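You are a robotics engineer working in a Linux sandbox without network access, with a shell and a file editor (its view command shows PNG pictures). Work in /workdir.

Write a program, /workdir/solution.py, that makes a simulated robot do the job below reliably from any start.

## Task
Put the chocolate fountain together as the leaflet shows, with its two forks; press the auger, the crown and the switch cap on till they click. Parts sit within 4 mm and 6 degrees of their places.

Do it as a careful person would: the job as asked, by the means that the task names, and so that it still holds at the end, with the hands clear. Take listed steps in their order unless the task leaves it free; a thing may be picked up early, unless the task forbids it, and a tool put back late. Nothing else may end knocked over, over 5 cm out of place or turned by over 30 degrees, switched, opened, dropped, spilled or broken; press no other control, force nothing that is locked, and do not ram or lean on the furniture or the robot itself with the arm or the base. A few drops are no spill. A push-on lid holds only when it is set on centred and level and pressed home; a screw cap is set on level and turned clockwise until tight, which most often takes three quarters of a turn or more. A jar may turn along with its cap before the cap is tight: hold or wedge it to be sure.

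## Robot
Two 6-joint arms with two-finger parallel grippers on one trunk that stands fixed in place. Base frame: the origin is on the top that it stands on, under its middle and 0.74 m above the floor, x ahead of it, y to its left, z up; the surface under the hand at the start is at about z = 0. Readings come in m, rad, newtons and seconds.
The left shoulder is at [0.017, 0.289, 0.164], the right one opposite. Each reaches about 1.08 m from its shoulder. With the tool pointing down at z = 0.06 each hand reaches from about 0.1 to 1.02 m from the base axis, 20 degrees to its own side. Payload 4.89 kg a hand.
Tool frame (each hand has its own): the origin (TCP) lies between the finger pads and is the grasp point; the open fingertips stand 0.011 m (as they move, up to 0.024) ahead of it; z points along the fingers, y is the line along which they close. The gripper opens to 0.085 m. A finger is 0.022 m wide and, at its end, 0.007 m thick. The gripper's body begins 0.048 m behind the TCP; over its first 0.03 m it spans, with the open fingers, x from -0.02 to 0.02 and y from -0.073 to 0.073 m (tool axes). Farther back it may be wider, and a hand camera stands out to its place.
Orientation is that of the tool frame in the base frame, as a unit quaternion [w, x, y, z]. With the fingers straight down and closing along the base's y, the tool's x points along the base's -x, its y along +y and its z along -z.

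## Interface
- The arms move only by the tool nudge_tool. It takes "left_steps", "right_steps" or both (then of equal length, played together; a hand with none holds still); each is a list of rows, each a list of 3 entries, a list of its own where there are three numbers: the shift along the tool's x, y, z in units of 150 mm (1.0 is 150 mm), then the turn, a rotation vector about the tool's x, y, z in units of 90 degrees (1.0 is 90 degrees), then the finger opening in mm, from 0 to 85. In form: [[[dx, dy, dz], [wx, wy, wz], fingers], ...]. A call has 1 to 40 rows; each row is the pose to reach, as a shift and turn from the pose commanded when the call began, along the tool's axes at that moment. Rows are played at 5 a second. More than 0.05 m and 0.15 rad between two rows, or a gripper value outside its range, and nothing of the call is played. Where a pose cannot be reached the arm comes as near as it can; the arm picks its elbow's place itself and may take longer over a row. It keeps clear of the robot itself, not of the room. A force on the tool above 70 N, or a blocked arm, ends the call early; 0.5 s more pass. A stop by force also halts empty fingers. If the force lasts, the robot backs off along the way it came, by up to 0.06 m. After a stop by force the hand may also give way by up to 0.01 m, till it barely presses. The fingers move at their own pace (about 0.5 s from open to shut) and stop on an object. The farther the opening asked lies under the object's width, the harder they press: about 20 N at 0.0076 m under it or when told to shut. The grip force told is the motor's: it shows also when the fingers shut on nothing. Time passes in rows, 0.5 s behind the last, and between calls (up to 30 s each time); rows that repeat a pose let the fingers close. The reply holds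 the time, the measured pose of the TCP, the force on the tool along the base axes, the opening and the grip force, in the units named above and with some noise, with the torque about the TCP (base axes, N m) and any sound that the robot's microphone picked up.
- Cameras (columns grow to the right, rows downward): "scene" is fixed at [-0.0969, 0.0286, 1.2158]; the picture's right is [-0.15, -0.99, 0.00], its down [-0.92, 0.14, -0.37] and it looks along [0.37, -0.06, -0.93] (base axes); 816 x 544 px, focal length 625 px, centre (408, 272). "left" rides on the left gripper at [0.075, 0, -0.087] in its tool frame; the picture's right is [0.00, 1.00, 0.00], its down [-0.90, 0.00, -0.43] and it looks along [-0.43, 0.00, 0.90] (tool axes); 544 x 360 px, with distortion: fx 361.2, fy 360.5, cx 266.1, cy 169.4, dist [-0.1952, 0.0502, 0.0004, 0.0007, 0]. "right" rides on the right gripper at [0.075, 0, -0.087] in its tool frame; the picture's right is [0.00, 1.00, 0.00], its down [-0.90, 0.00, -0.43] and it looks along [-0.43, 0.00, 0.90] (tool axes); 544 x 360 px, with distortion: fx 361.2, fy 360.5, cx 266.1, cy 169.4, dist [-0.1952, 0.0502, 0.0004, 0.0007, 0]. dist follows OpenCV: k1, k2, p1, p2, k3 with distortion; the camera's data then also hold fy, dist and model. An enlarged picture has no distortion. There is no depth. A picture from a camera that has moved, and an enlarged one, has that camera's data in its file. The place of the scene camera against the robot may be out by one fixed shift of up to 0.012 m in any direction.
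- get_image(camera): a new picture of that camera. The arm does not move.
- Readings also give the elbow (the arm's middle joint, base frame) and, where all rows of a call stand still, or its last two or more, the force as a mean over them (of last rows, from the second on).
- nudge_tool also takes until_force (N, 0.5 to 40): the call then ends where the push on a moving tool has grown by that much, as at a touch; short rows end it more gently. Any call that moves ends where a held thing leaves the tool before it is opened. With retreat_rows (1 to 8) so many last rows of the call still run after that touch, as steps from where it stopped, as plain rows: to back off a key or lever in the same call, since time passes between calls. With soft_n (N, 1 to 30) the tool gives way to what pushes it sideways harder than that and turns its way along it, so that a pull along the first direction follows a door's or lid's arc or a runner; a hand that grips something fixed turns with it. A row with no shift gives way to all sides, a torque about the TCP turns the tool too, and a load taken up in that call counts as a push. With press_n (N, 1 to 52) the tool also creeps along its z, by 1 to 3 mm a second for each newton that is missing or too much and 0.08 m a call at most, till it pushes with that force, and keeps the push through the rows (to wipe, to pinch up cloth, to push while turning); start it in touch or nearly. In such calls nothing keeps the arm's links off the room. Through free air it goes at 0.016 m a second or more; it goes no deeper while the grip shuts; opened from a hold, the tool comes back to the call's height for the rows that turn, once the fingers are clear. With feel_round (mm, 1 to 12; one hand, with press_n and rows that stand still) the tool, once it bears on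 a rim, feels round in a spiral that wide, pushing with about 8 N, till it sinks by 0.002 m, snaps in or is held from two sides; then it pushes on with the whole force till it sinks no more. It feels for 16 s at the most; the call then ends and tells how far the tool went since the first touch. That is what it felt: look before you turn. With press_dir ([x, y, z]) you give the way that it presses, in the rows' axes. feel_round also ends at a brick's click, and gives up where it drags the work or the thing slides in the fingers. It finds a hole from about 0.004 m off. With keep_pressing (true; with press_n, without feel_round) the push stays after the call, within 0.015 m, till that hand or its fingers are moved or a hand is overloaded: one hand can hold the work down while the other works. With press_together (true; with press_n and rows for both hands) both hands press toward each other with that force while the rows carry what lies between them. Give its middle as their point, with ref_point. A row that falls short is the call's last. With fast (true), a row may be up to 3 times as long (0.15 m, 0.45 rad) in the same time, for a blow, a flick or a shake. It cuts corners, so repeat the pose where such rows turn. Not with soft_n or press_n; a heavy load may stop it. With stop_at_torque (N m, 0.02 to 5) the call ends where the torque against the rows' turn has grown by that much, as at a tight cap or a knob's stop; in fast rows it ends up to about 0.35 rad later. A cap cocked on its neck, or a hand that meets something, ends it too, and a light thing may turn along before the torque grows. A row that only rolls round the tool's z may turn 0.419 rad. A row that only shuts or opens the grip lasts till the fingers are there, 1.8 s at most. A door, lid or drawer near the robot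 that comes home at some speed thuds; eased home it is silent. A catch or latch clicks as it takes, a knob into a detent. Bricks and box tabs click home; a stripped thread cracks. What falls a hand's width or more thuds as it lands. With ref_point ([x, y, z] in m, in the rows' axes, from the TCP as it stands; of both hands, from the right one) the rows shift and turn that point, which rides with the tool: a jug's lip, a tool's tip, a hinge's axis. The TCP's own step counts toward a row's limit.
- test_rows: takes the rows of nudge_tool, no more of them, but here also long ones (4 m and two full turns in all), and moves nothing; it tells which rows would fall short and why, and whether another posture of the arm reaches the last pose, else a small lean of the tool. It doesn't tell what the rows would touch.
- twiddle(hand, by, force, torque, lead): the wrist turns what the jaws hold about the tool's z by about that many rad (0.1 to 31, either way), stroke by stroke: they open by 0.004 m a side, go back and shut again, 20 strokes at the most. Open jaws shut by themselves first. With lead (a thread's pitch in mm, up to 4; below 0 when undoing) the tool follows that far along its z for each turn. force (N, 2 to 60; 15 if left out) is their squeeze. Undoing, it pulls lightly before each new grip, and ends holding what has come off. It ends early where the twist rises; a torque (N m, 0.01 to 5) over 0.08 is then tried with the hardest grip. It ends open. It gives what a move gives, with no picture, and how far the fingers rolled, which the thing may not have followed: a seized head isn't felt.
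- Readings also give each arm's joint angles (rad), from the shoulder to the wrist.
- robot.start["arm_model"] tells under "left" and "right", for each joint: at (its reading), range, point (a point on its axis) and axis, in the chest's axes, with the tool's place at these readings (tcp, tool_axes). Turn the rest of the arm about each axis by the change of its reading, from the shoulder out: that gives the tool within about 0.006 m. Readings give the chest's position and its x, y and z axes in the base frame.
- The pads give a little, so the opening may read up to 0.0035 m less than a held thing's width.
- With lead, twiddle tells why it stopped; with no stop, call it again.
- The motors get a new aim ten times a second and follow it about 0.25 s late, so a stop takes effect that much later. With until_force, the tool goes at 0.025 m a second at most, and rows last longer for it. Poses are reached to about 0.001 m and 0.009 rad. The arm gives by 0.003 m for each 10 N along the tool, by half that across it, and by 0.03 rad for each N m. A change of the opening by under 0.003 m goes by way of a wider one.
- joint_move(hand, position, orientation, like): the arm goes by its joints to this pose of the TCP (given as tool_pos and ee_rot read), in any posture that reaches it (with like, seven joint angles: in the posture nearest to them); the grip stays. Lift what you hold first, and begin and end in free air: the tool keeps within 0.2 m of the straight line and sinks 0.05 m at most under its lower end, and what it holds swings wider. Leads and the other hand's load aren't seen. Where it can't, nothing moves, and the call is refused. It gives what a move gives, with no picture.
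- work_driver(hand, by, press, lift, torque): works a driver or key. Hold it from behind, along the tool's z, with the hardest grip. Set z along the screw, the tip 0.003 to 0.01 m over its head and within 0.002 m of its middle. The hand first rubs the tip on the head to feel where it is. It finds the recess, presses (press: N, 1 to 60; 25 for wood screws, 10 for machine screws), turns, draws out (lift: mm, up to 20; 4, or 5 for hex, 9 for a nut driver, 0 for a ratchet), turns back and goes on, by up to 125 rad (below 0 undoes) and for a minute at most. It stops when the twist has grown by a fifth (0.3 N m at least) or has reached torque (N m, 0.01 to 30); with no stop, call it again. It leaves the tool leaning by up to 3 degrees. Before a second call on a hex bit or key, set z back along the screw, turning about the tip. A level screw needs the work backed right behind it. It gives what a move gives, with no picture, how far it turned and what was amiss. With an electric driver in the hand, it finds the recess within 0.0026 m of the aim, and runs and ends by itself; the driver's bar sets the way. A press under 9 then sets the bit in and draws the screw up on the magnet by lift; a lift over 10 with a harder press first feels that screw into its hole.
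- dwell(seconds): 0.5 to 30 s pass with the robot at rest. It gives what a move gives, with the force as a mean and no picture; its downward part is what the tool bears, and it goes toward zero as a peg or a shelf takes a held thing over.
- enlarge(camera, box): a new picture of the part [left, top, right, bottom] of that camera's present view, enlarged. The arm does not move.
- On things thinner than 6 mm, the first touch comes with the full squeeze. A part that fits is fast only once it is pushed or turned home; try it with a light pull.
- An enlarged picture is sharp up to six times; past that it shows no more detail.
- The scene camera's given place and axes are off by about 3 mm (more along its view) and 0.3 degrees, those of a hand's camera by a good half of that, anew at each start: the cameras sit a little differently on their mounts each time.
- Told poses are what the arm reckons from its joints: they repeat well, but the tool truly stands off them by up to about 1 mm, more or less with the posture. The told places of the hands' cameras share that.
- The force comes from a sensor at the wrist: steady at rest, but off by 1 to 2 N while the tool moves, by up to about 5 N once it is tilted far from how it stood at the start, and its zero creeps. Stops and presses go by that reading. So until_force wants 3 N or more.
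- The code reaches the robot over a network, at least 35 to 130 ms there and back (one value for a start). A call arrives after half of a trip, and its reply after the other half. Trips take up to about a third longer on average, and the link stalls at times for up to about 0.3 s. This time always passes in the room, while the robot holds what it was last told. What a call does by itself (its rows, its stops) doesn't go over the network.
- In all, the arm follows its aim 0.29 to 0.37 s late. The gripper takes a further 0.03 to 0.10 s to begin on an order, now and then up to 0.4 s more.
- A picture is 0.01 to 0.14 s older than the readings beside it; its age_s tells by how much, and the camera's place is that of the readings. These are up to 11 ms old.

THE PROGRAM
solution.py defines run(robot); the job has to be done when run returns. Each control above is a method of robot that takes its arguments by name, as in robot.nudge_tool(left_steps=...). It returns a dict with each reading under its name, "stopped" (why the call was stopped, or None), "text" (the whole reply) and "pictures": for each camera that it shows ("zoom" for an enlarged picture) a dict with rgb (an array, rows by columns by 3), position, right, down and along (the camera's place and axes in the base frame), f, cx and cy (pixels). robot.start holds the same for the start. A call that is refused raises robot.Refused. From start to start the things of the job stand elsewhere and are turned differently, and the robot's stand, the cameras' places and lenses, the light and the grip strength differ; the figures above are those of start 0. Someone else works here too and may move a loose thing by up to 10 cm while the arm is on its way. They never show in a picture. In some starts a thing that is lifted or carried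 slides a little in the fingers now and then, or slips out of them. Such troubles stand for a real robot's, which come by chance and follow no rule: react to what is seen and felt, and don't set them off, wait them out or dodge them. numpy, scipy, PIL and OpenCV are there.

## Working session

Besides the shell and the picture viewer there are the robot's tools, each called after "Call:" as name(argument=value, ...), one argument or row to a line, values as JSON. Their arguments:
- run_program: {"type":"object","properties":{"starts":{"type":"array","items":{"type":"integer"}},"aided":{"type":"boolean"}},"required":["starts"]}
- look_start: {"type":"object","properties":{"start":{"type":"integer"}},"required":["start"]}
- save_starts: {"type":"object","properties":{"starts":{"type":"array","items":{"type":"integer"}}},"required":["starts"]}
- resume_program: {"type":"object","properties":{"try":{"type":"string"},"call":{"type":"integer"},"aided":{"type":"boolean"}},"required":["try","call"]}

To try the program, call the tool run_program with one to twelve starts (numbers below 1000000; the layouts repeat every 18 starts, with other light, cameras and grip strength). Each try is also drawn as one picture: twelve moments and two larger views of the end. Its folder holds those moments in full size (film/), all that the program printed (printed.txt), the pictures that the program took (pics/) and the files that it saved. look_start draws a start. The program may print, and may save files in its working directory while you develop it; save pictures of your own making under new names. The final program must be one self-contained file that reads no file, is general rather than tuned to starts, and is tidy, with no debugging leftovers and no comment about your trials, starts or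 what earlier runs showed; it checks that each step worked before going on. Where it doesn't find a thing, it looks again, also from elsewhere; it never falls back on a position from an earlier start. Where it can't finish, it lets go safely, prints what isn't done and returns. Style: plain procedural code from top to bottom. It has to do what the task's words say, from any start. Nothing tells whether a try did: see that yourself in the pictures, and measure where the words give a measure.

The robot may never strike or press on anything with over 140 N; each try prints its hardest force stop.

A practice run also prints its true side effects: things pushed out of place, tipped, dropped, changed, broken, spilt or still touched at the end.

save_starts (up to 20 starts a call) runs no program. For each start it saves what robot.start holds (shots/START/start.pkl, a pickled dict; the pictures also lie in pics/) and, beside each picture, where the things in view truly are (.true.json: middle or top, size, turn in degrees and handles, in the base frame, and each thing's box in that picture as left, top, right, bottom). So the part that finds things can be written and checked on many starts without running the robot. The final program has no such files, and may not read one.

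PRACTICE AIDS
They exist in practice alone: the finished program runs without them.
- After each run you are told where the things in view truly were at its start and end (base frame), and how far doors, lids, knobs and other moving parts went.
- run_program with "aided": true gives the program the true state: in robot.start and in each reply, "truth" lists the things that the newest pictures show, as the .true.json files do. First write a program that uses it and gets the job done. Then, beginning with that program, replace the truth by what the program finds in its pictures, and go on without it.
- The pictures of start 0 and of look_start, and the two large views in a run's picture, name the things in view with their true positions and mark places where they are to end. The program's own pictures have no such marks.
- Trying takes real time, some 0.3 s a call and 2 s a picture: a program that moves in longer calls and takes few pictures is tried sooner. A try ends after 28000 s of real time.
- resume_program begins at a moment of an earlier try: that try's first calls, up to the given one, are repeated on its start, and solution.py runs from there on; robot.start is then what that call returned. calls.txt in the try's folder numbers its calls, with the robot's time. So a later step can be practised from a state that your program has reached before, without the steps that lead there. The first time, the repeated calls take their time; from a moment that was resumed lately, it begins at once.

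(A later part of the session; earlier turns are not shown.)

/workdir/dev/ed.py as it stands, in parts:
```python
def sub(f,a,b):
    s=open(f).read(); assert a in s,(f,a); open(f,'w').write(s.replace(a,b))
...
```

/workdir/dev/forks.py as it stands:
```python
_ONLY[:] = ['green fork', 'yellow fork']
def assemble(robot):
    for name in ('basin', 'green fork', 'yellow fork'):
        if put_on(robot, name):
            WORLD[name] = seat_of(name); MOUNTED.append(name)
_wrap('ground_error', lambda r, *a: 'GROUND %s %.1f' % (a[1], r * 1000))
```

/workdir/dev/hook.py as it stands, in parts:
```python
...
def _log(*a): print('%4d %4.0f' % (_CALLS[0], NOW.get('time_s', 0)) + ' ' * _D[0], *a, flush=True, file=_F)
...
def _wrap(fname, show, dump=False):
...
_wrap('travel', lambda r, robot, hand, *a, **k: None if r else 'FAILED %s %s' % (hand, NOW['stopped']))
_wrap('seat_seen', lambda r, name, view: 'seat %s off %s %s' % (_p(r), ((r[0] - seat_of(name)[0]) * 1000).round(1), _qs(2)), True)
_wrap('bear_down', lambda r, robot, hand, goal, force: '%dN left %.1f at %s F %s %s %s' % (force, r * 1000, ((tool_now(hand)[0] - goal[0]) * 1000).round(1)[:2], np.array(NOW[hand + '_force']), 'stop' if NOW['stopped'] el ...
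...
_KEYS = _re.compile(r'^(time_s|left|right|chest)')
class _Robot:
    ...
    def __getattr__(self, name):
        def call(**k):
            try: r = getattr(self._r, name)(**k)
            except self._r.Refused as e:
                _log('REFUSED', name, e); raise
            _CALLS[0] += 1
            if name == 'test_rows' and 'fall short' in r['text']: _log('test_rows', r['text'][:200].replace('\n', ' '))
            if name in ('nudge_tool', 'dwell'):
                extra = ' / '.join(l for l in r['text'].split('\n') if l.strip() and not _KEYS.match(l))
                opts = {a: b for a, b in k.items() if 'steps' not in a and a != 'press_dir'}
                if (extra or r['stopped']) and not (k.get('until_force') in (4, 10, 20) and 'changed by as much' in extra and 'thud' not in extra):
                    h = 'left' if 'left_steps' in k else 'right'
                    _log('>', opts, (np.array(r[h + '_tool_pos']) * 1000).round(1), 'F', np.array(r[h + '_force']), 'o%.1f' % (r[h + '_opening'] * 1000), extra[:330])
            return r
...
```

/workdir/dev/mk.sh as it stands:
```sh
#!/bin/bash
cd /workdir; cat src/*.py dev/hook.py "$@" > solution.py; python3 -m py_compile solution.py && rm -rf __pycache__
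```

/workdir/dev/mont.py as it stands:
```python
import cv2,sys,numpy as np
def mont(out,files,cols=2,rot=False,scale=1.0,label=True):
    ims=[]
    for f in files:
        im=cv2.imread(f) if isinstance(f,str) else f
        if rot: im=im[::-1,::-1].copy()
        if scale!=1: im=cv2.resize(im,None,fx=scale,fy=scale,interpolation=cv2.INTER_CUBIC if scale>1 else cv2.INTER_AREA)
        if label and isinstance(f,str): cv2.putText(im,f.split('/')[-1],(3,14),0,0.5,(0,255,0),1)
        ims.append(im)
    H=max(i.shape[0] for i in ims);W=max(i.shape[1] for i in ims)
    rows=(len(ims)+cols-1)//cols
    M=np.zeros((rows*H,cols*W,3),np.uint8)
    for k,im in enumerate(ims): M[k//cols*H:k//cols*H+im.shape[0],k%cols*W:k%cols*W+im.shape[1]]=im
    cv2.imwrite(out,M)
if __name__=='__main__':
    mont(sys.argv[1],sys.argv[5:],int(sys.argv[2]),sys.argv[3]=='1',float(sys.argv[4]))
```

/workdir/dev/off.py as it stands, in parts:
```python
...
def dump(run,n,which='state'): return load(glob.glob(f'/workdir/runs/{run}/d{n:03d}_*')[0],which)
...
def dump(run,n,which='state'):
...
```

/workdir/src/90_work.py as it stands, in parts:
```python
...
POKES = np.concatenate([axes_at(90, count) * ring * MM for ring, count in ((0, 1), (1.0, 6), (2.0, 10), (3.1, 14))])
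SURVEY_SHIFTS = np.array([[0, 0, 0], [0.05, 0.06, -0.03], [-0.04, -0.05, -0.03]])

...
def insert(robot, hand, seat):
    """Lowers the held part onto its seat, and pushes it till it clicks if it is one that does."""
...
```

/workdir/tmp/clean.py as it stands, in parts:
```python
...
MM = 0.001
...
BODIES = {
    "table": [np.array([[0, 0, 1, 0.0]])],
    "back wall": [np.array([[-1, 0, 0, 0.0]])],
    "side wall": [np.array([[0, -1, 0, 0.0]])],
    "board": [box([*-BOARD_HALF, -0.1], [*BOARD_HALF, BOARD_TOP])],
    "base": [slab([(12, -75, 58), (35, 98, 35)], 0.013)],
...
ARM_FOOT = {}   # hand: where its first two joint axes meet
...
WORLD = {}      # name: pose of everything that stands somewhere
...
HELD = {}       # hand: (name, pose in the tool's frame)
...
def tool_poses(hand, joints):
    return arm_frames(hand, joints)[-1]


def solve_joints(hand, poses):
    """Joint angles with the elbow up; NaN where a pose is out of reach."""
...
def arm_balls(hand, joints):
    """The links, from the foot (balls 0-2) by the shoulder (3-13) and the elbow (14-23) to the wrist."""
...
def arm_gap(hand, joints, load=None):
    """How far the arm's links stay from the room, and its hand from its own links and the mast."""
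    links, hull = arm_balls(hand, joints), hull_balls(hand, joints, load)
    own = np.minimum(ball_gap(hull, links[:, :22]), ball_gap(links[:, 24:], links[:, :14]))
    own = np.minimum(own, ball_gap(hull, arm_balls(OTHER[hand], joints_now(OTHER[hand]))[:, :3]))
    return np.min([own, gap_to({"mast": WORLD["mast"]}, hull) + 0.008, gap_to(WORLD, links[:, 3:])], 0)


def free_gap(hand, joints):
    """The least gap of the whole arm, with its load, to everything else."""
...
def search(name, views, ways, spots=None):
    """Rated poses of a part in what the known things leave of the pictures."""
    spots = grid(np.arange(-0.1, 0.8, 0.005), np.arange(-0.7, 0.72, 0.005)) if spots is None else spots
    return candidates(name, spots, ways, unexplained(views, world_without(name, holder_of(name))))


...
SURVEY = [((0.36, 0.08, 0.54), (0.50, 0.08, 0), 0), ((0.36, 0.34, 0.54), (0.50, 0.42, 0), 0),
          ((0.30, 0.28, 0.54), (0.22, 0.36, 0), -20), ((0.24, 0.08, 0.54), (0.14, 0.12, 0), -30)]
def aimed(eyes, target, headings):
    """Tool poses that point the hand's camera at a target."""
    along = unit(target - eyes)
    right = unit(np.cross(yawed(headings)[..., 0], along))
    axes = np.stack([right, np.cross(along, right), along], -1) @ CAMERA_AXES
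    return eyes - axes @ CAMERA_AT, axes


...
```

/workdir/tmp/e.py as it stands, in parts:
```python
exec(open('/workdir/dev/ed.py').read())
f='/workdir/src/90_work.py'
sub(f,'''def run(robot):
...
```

```bash
cd /workdir && cat > tmp/w.py <<'E'
exec(open('/workdir/dev/off.py').read())
for run in ('031_start143','031_start155','031_start160'):
    d=dump(run,11)
    print(run,{k:(np.round(WORLD[k][0],3), round(float(np.degrees(np.arctan2(WORLD[k][1][1,0],WORLD[k][1][0,0]))),1)) for k in ('side wall','back wall','base')}, ARM_FOOT)
    for shift in SURVEY_SHIFTS:
        for eye,target,heading in SURVEY:
            j=solve_joints('left',aimed(eye+shift,np.array(target),heading))
            b=arm_balls('left',j)[0]
            print(np.round(tool_poses('left',j)[0][0],3), 'gap %.3f'%free_gap('left',j)[0], 'ymax %.3f'%(b[:,1]+b[:,3]).max(), 'zmax %.3f'%(b[:,2]+b[:,3]).max(), 'elbow',b[16].round(3),'wrist',b[24].round(3), b[26].round(3))
print(BODIES['side wall'],BODIES['back wall'])
E
OMP_NUM_THREADS=1 python3 tmp/w.py; ls runs/031_start143/film
```

```text
031_start143 {'side wall': (array([0.333, 0.544, 0.   ]), 0.0), 'back wall': (array([ 0.745, -0.062,  0.   ]), 0.2), 'base': (array([ 0.332, -0.06 ,  0.015]), -0.0)} {'left': array([0.06 , 0.42 , 0.164]), 'right': array([ 0.06 , -0.42 ,  0.164])}
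[0.417 0.08  0.44 ] gap 0.045 ymax 0.497 zmax 0.747 elbow [0.085 0.392 0.588 0.062] wrist [0.436 0.252 0.695 0.045] [0.374 0.122 0.695 0.045]
[0.417 0.355 0.441] gap 0.039 ymax 0.500 zmax 0.745 elbow [-0.019  0.398  0.581  0.062] wrist [0.353 0.455 0.694 0.045] [0.366 0.312 0.694 0.045]
[0.312 0.286 0.426] gap 0.045 ymax 0.497 zmax 0.738 elbow [0.004 0.414 0.585 0.062] wrist [0.383 0.377 0.678 0.045] [0.36  0.235 0.678 0.045]
[0.245 0.073 0.425] gap 0.045 ymax 0.497 zmax 0.738 elbow [0.082 0.383 0.587 0.062] wrist [0.398 0.169 0.679 0.045] [0.31  0.055 0.679 0.045]
[0.459 0.128 0.407] gap 0.045 ymax 0.497 zmax 0.712 elbow [0.09  0.396 0.588 0.062] wrist [0.468 0.32  0.662 0.045] [0.43  0.181 0.662 0.045]
[0.459 0.404 0.406] gap -0.018 ymax 0.557 zmax 0.716 elbow [0.028 0.397 0.587 0.062] wrist [0.396 0.512 0.664 0.045] [0.43  0.372 0.664 0.045]
[0.35  0.334 0.395] gap 0.045 ymax 0.497 zmax 0.704 elbow [0.031 0.405 0.588 0.062] wrist [0.419 0.433 0.644 0.045] [0.42  0.289 0.644 0.045]
[0.284 0.12  0.397] gap 0.045 ymax 0.497 zmax 0.707 elbow [0.075 0.395 0.588 0.062] wrist [0.429 0.237 0.647 0.045] [0.362 0.11  0.647 0.045]
[0.385 0.039 0.416] gap 0.045 ymax 0.497 zmax 0.725 elbow [0.081 0.387 0.587 0.062] wrist [0.411 0.19  0.67  0.045] [0.33  0.072 0.67  0.045]
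[0.384 0.313 0.418] gap 0.045 ymax 0.497 zmax 0.720 elbow [-0.055  0.415  0.573  0.062] wrist [0.327 0.406 0.665 0.045] [0.314 0.263 0.665 0.045]
[0.28  0.248 0.398] gap 0.045 ymax 0.497 zmax 0.710 elbow [-0.009  0.428  0.584  0.062] wrist [0.364 0.325 0.651 0.045] [0.317 0.189 0.651 0.045]
[0.213 0.035 0.396] gap 0.045 ymax 0.497 zmax 0.709 elbow [0.09  0.367 0.585 0.062] wrist [0.376 0.105 0.649 0.045] [0.272 0.006 0.649 0.045]
031_start155 {'side wall': (array([0.336, 0.543, 0.   ]), 0.3), 'back wall': (array([ 0.749, -0.063,  0.   ]), 0.1), 'base': (array([ 0.334, -0.06 ,  0.015]), 0.1)} {'left': array([0.06  , 0.42  , 0.1641]), 'right': array([ 0.06  , -0.42  ,  0.1641])}
[0.417 0.08  0.44 ] gap 0.045 ymax 0.497 zmax 0.747 elbow [0.085 0.392 0.588 0.062] wrist [0.436 0.252 0.695 0.045] [0.374 0.122 0.695 0.045]
[0.417 0.355 0.441] gap 0.038 ymax 0.500 zmax 0.745 elbow [-0.019  0.398  0.581  0.062] wrist [0.353 0.455 0.694 0.045] [0.366 0.312 0.694 0.045]
[0.312 0.286 0.426] gap 0.045 ymax 0.497 zmax 0.738 elbow [0.004 0.414 0.586 0.062] wrist [0.383 0.377 0.678 0.045] [0.36  0.235 0.678 0.045]
[0.245 0.073 0.425] gap 0.045 ymax 0.497 zmax 0.738 elbow [0.082 0.383 0.587 0.062] wrist [0.398 0.169 0.679 0.045] [0.31  0.055 0.679 0.045]
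[0.459 0.128 0.407] gap 0.045 ymax 0.497 zmax 0.712 elbow [0.09  0.396 0.588 0.062] wrist [0.468 0.32  0.662 0.045] [0.43  0.181 0.662 0.045]
[0.459 0.404 0.406] gap -0.018 ymax 0.557 zmax 0.716 elbow [0.028 0.397 0.588 0.062] wrist [0.396 0.512 0.664 0.045] [0.43  0.372 0.664 0.045]
[0.35  0.334 0.395] gap 0.045 ymax 0.497 zmax 0.704 elbow [0.031 0.405 0.588 0.062] wrist [0.419 0.433 0.644 0.045] [0.42  0.289 0.644 0.045]
[0.284 0.12  0.397] gap 0.045 ymax 0.497 zmax 0.707 elbow [0.075 0.395 0.588 0.062] wrist [0.429 0.237 0.647 0.045] [0.362 0.11  0.647 0.045]
[0.385 0.039 0.416] gap 0.045 ymax 0.497 zmax 0.725 elbow [0.081 0.387 0.588 0.062] wrist [0.411 0.19  0.67  0.045] [0.33  0.072 0.67  0.045]
[0.384 0.313 0.418] gap 0.045 ymax 0.497 zmax 0.720 elbow [-0.055  0.415  0.573  0.062] wrist [0.327 0.406 0.665 0.045] [0.314 0.263 0.665 0.045]
[0.28  0.248 0.398] gap 0.045 ymax 0.497 zmax 0.710 elbow [-0.009  0.428  0.584  0.062] wrist [0.364 0.325 0.651 0.045] [0.317 0.189 0.651 0.045]
[0.213 0.035 0.396] gap 0.045 ymax 0.497 zmax 0.709 elbow [0.09  0.367 0.585 0.062] wrist [0.376 0.105 0.649 0.045] [0.272 0.006 0.649 0.045]
031_start160 {'side wall': (array([0.333, 0.643, 0.   ]), -0.2), 'back wall': (array([0.746, 0.038, 0.   ]), 0.1), 'base': (array([0.333, 0.04 , 0.015]), 0.0)} {'left': array([0.06  , 0.42  , 0.1641]), 'right': array([ 0.06  , -0.42  ,  0.1641])}
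[0.417 0.08  0.44 ] gap 0.045 ymax 0.497 zmax 0.747 elbow [0.085 0.392 0.588 0.062] wrist [0.436 0.252 0.695 0.045] [0.374 0.122 0.695 0.045]
[0.417 0.355 0.441] gap 0.045 ymax 0.500 zmax 0.745 elbow [-0.019  0.398  0.581  0.062] wrist [0.353 0.455 0.694 0.045] [0.366 0.312 0.694 0.045]
[0.312 0.286 0.426] gap 0.045 ymax 0.497 zmax 0.738 elbow [0.004 0.414 0.586 0.062] wrist [0.383 0.377 0.678 0.045] [0.36  0.235 0.678 0.045]
[0.245 0.073 0.425] gap 0.045 ymax 0.497 zmax 0.738 elbow [0.082 0.383 0.587 0.062] wrist [0.398 0.169 0.679 0.045] [0.31  0.055 0.679 0.045]
[0.459 0.128 0.407] gap 0.045 ymax 0.497 zmax 0.712 elbow [0.09  0.396 0.588 0.062] wrist [0.468 0.32  0.662 0.045] [0.43  0.181 0.662 0.045]
[0.459 0.404 0.406] gap 0.045 ymax 0.557 zmax 0.716 elbow [0.028 0.397 0.588 0.062] wrist [0.396 0.512 0.664 0.045] [0.43  0.372 0.664 0.045]
[0.35  0.334 0.395] gap 0.045 ymax 0.497 zmax 0.704 elbow [0.031 0.405 0.588 0.062] wrist [0.419 0.433 0.644 0.045] [0.42  0.289 0.644 0.045]
[0.284 0.12  0.397] gap 0.045 ymax 0.497 zmax 0.707 elbow [0.075 0.395 0.588 0.062] wrist [0.429 0.237 0.647 0.045] [0.362 0.11  0.647 0.045]
[0.385 0.039 0.416] gap 0.045 ymax 0.497 zmax 0.725 elbow [0.081 0.387 0.588 0.062] wrist [0.411 0.19  0.67  0.045] [0.33  0.072 0.67  0.045]
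[0.384 0.313 0.418] gap 0.045 ymax 0.497 zmax 0.720 elbow [-0.055  0.415  0.573  0.062] wrist [0.327 0.406 0.665 0.045] [0.314 0.263 0.665 0.045]
[0.28  0.248 0.398] gap 0.045 ymax 0.497 zmax 0.710 elbow [-0.009  0.428  0.584  0.062] wrist [0.364 0.325 0.651 0.045] [0.317 0.189 0.651 0.045]
[0.213 0.035 0.396] gap 0.045 ymax 0.497 zmax 0.709 elbow [0.09  0.367 0.585 0.062] wrist [0.376 0.105 0.649 0.045] [0.272 0.006 0.649 0.045]
[array([[ 0., -1.,  0.,  0.]])] [array([[-1.,  0.,  0.,  0.]])]
00_0s.png
01_26s.png
02_82s.png
03_107s.png
04_168s.png
05_215s.png
06_274s.png
07_375s.png
08_482s.png
09_567s.png
10_723s.png
11_856s.png
```

View /workdir/runs/031_start143/film.png

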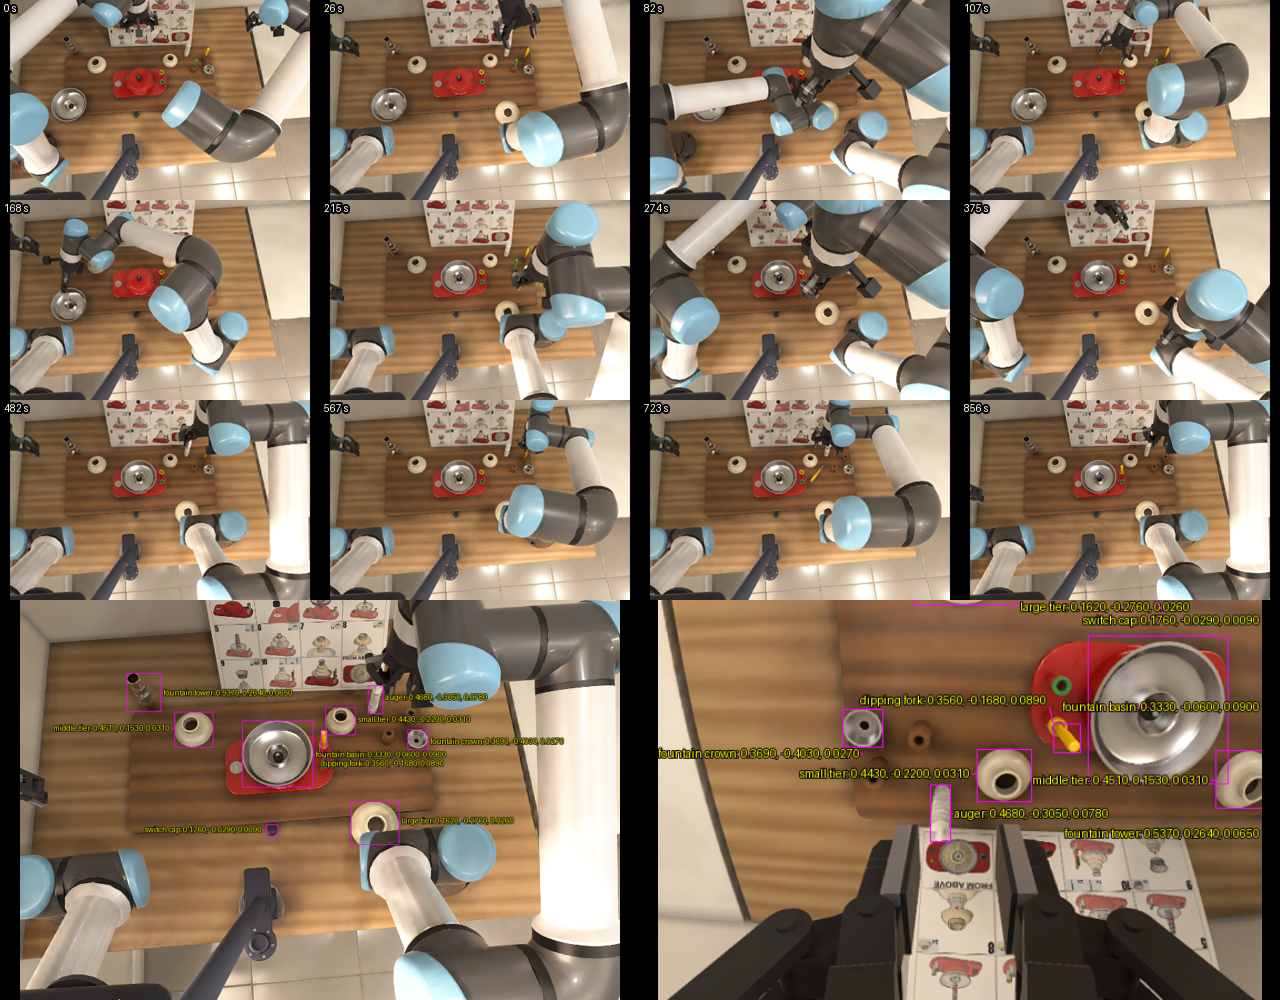

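```bash
cd /workdir && sed -n '/^def make_way/,$p' src/30_motion.py; sed -n '88,94p' src/30_motion.py;  sed -n '1,85p' src/60_look.py; sed -n '/^def examine/,$p' src/60_look.py
```

```text
def make_way(robot, hand, goal):
    """Parks the other arm where it leaves room for the way to these joint angles, unless it does already."""
    other, postures = OTHER[hand], joint_line([goal, joints_now(hand)])[::4]
    staying = room_left(hand, postures, joints_now(other))
    if staying < 0.07:
        places = parking_places(other)
        rooms = np.array([room_left(hand, postures, place) for place in places])
        best = np.argmax(np.minimum(rooms, 0.15) - 0.0003 * np.arange(len(rooms)))
        if rooms[best] > staying + 0.005 and not follow(robot, other, places[best]):
            follow(robot, hand, parking_places(hand)[0])
            follow(robot, other, places[best])


def follow(robot, hand, goal, then=None):
    """Takes a clear way to these joint angles, provided that the poses `then` can be reached from there."""
    for _, way in zip(range(3), find_way(hand, goal)):
        poses = paced(hand, way, 0.03 if hand in HELD else 0.042)
        if reachable(robot, hand, poses if then is None else joined(poses, then)):
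            stopped = play(robot, hand, poses)
            return not stopped and np.linalg.norm(tool_now(hand)[0] - poses[0][-1]) < 0.005
    return False


def travel(robot, hand, goal, then=None):
    """Moves the other arm aside if need be, and goes to these joint angles."""
    make_way(robot, hand, goal)
    return follow(robot, hand, goal, then)


def roomy(hand, postures, ends):
    """Which postures of a way keep their distance; close to its ends they may be as tight as those are."""
    postures = np.r_[ends, postures]
    gaps, places = free_gap(hand, postures), tool_poses(hand, postures)[0]
    wanted = gaps[:2] - 0.002 + 0.15 * np.linalg.norm(places[2:, None] - places[:2], axis=-1)
    return gaps[2:] >= np.minimum(wanted.min(1), TRAVEL_GAP)

# ---------------------------------------------------------------------------
# Looking
# ---------------------------------------------------------------------------

LENS = {}       # hand: its camera's focal lengths, centre and distortion
CALIBRATED = []

# Where the left camera stands, what it looks at and its heading; the right one mirrors that.
SURVEY = [((0.36, 0.08, 0.54), (0.50, 0.08, 0), 0), ((0.36, 0.34, 0.54), (0.50, 0.42, 0), 0),
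          ((0.30, 0.28, 0.54), (0.22, 0.36, 0), -20), ((0.24, 0.08, 0.54), (0.14, 0.12, 0), -30)]


def aimed(eyes, target, headings):
    """Tool poses that point the hand's camera at a target."""
    along = unit(target - eyes)
    right = unit(np.cross(yawed(headings)[..., 0], along))
    axes = np.stack([right, np.cross(along, right), along], -1) @ CAMERA_AXES
    return eyes - axes @ CAMERA_AT, axes


def whole_view(robot, hand):
    return view_from(hand, robot.get_image(camera=hand)["pictures"][hand])


def extent(name, pose):
    """Points that span a thing."""
    return pose[0] + np.concatenate([part_balls(piece)[:, :3] + offset for piece, offset in PIECES[name]]) @ pose[1].T


def close_up(robot, hand, points, margin):
    """An enlarged picture of some points and a margin round them."""
    place, axes = tool_now(hand)
    columns, rows, depths = project(dict(LENS[hand], hand=hand, position=place - BIAS[hand] + axes @ CAMERA_AT,
                                         axes=CAMERA_AXES @ axes.T), points)
    pixels, size = np.c_[columns, rows], np.array([544, 360])
    low, high = np.clip(pixels.min(0), 0, size), np.clip(pixels.max(0), 0, size)
    half = np.clip((high - low) / 2 + margin * LENS[hand]["f"] / np.median(depths), [45, 30], size / 2)
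    centre = np.clip((low + high) / 2, half, size - half)
    frame = np.r_[centre - half, centre + half].round().astype(int).tolist()
    return view_from(hand, robot.enlarge(camera=hand, box=frame)["pictures"]["zoom"])


def effort(hand, joints):
    """How far the arm has to turn to get to these joint angles."""
    return np.abs(joints - joints_now(hand)) @ [1.0, 1.0, 1.0, 0.6, 0.6, 0.35]


def viewpoints(hand, target, size, distance, things):
    """Joint angles that give the camera a clear view of a point, and the directions from there to the camera."""
    directions = np.concatenate([axes_at(lean, count) for lean, count in ((0, 1), (12, 6), (24, 12), (36, 12))])
    ring = target + axes_at(80, 6) * size
    shown = np.array([unobstructed(ring, target + distance * way, things).sum() for way in directions])
    directions = directions[shown >= shown.max() - 1]
    headings = np.tile(np.arange(0, 360, 30), len(directions))
    directions = np.repeat(directions, 12, 0)
    joints = solve_joints(hand, aimed(target + distance * directions, target, headings))
    solved = np.isfinite(joints).all(1)
    joints, directions = joints[solved], directions[solved]
    if not len(joints):
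        return joints, directions
    links = np.concatenate([arm_balls(hand, joints),
                            np.repeat(arm_balls(OTHER[hand], joints_now(OTHER[hand]))[:, :6], len(joints), 0)], 1)
    along = np.clip(np.sum((links[..., :3] - target) * directions[:, None], -1), 0, distance - 0.08)
    aside = np.linalg.norm(links[..., :3] - target - along[..., None] * directions[:, None], axis=-1) - links[..., 3]
    good = ((aside - size * (1 - along / distance)).min(1) > 0) & (arm_gap(hand, joints) > 0.03)
    good &= gap_to(WORLD, placed(hand_balls(WIDE_OPEN), tool_poses(hand, joints))) > 0.03
    return joints[good], directions[good]


def stations(robot, hands, name, count, distance, rolling=0.0):
    """Takes a camera to several places round a thing and gives its hand at each; the second hand stands in."""
    target = middle(name, WORLD[name])
    things = world_without(name, "table", "board", holder_of(name), *(MOUNTED if name == "base" else []))
    for hand in hands:
        options = [viewpoints(hand, target, radius(name), reach, things) for reach in (distance, distance + 0.07)]
        joints, directions = (np.concatenate(column) for column in zip(*options))
        if count == 0 or not len(joints):
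            continue
        park(robot, OTHER[hand])
        ASKED[hand] = WIDE_OPEN
        merits = -0.5 * (np.arange(len(joints)) >= len(options[0][0])) - abs(degrees_between(directions, UP) - 24) / 40
        places, axes = tool_poses(hand, joints)
        merits -= 40 * np.maximum(OVER_ALL + 0.01 - places[:, 2], 0)
        sideways = axes[..., 1]
        for _ in range(count + 4):
def examine(robot, hands, name):
    """Looks closely where a part is thought to be, longer unless it plainly stands; tells whether it is there."""
    places, views = stations(robot, hands, name, 4, 0.26), []
    for _ in range(2):
        views += [close_up(robot, hand, extent(name, WORLD[name]), 0.018) for hand in islice(places, 2)]
        if not views:
            return False
        pose, rating, quality = identify(name, views)
        if rating < 0.5 * SURE[name] or quality < 0.3:
            return False
        note(name, pose)
        believed = rating + quality > 0.72
        if believed and lean_of(pose) < 20:
            break
    return believed


def look_round(robot, name, on_things):
    """Looks for a part in the wider neighbourhood of where it was, on the ground or on top of the things there."""
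    centre, LEADS[name] = middle(name, WORLD[name]), []
    views = [whole_view(robot, hand) for hand in stations(robot, hands_for(name), name, 3 + on_things, 0.38)]
    if views and on_things:
        LEADS[name] = search_on_things(name, centre, views)
    elif views:
        LEADS[name] = search(name, views, sum(resting_ways(name), []), near_spots(centre, 0.2, 0.005))


def loose_parts():
    return [name for name in SURE if name not in MOUNTED and name not in dict(HELD.values())]


def move_base(pose):
    """Records a new pose of the base, with all that is mounted on it."""
    change = compose(pose, invert(WORLD["base"]))
    WORLD.update({name: compose(change, WORLD[name]) for name in ["base"] + MOUNTED})


def find_base_again(robot):
    """Measures where the base is now."""
    views = [whole_view(robot, hand) for hand in stations(robot, SIDE, "base", 3, 0.38)]
    old = WORLD["base"]
    yaws = np.degrees(np.arctan2(old[1][1, 0], old[1][0, 0])) + np.arange(-30, 31, 3.0)
    if views:
        move_base(find_flat("base", near_spots(old[0], 0.11, 0.005) + BOARD_TOP * UP, yaws, views)[0])
        new, quality = fit("base", WORLD["base"], views, slack([2 * MM, 2 * MM, 0], spin=0.5))
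        move_base(new if quality > 0.25 else old)
```

```bash
cd /workdir && python3 - <<'E'
import glob,re,collections
C=collections.defaultdict(list)
for f in sorted(glob.glob('runs/*/log.txt')):
    run=f.split('/')[1]
    if int(run[:3])<16: continue
    for l in open(f):
        m=re.search(r' > (\{.*?\}) .* o[\d.]+ (.*)',l)
        if m:
            for part in m.group(2).split(' / '):
                key=re.sub(r'[\d.]+','#',part.strip())[:95]
                if 'hardest press' in key or 'stops so far' in key or len(key)<3: continue
                if 'changed by as much' in key: key+=m.group(1)
                C[key].append(run)
        elif 'REFUSED' in l: C['REFUSED '+re.sub(r'[\d.]+','#',l.split('REFUSED')[1])[:80]].append(run)
for k,v in sorted(C.items(),key=lambda kv:-len(kv[1])): print(len(v),k,sorted(set(v))[-5:])
E
```

```text
55 stopped in row # (right hand): the force on the tool changed by as much as was asked; the comma{'until_force': 6} ['027_start155', '027_start156', '027_start157', '027_start158', '027_start161']
40 heard: thud ['031_start151', '031_start152', '031_start155', '031_start158', '031_start160']
37 stopped in row # (left hand): the force on the tool changed by as much as was asked; the comman{'until_force': 6} ['027_start154', '027_start159', '027_start160', '027_start166', '027_start167']
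11 stopped in row # (right hand): the held thing left the tool; the commanded pose is now the meas ['026_start141', '027_start160', '031_start143', '031_start152', '031_start160']
8 heard: thud, thud ['022_start26', '022_start7', '027_start160', '031_start143', '031_start158']
7 stopped in row # (right hand): the force on the tool changed by as much as was asked; the comma{'until_force': 30} ['019_start108', '019_start113', '019_start115']
5 the left forearm leant on something, up to # N ['021_start29', '023_start35', '031_start143', '031_start155']
5 stopped in row # (left hand): the arm was blocked (forearm on something outside); the commanded ['021_start29', '023_start35', '031_start143', '031_start155']
4 stopped in row # (left hand): the held thing left the tool; the commanded pose is now the measu ['017_start96', '024_start129', '027_start154', '027_start160']
3 stopped in row # (left hand): the force on the tool changed by as much as was asked; the comman{'until_force': 30} ['019_start115', '023_start29']
2 heard: snap ['023_start29', '027_start160']
```

```bash
cd /workdir && python3 - <<'E'
import sys; sys.path.insert(0,'dev')
from ed import sub
sub('src/30_motion.py','''    """Takes a clear way to these joint angles, provided that the poses `then` can be reached from there."""
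''','''    """Takes a clear way to these joint angles, provided that the arm has room there and reaches the poses `then`."""
    if free_gap(hand, goal[None])[0] < MM:
        return False
''')
sub('src/90_work.py','[0.05, 0.06, -0.03]','[0.05, 0.02, -0.03]')
sub('dev/hook.py',"_wrap('seat_seen'","""_follow0 = follow
def follow(robot, hand, goal, then=None):
    g, a = free_gap(hand, goal[None])[0], arm_gap(hand, goal[None], HELD.get(hand))[0]
    if g < 0.006 or a < 0.018: _log('TIGHT GOAL', hand, 'free %.1f arm %.1f' % (g * 1000, a * 1000), (tool_poses(hand, goal)[0][0] * 1000).round(), HELD.get(hand, [''])[0])
    return _follow0(robot, hand, goal, then)
_wrap('ground_error', lambda r, *a: 'GROUND %s %.1f' % (a[1], r * 1000))
_wrap('seat_seen'""")
sub('dev/hook.py',"if l.strip() and not _KEYS.match(l))","if l.strip() and not _KEYS.match(l) and 'so far' not in l)")
sub('dev/forks.py',"_wrap('ground_error', lambda r, *a: 'GROUND %s %.1f' % (a[1], r * 1000))\n","")
E
grep -n "def park" -A12 src/*.py | cut -d- -f2- | tail -14; cat dev/sum.py; awk '{ if (length($0)>120) print FILENAME": "FNR }' src/*.py; dev/mk.sh
```

```text
-
src/60_look.py:95:def park(robot, hand):
96-    """Folds an arm out of the way, unless it is already."""
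97-    places = parking_places(hand)
98-    if effort(hand, places).min() > 0.1:
99-        any(travel(robot, hand, place) for place in places[:4])
100-
101-
102-def survey(robot, shift=NOWHERE):
103-    """Pictures of the whole table, from both hands."""
104-    views = []
105-    for hand in SIDE:
106-        if hand not in HELD:
107-            mirror = np.array([1, -SIDE[hand], 1])
import sys,glob,re
# prints only the irregular lines of logs
for run in sys.argv[1:]:
  for f in sorted(glob.glob(f'/workdir/runs/{run}*/log.txt')):
    print('---',f.split('/')[-2]); L=open(f).read().split('\n'); pokes=0
    for l in L:
        w=l.split()
        if len(w)<3: 
            if l.strip(): print(l[:200])
            continue
        k=w[2]; show=False
        if k=='bear_down':
            left=float(w[5]); show=left>3 or left<-2.5 or 'NOSTOP' in l or w[3] in('20N','30N') or 'thud' in l
            if show and w[3]=='4N' and left>4.5:
                pokes+=1; show=pokes<=3 or pokes%10==0
        elif k=='insert':
            show=pokes>0 or 'False' in l; l+=' pokes %d'%pokes; pokes=0
        elif k=='next_plan': show='goal None' not in l or float(re.search(r'(left|right) (-?[\d.]+)',l).group(2))<-0.3
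        elif k=='examine': show='False' in l or float(re.search(r'\] t([\d.]+)',l).group(1))>20
        elif k=='check_grip':
            q=[float(x) for x in re.findall(r' q([\d.]+)',l)]; show='False' in l or max(q)<0.38 or q[0]<max(q)-0.1
        elif k=='seat_seen':
            q=[float(x) for x in re.findall(r' q([\d.]+)',l)]; o=[float(x) for x in re.search(r'off \[(.*?)\]',l).group(1).split()]; show=max(q)<0.33 or max(map(abs,o))>2.2
        elif k=='seen_seated': show='False' in l or float(re.search(r' q([\d.]+)',l).group(1))<0.36
        elif k in('take','put_on'): show='False' in l
        elif k=='calibrate': show=float(re.search(r' q([\d.]+)',l).group(1))<0.45
        elif k=='survey': show=int(w[0])>40
        elif k=='find_parts': show=int(w[0])>70 and 0
        else: show=True
        if show: print(l[:210])
```

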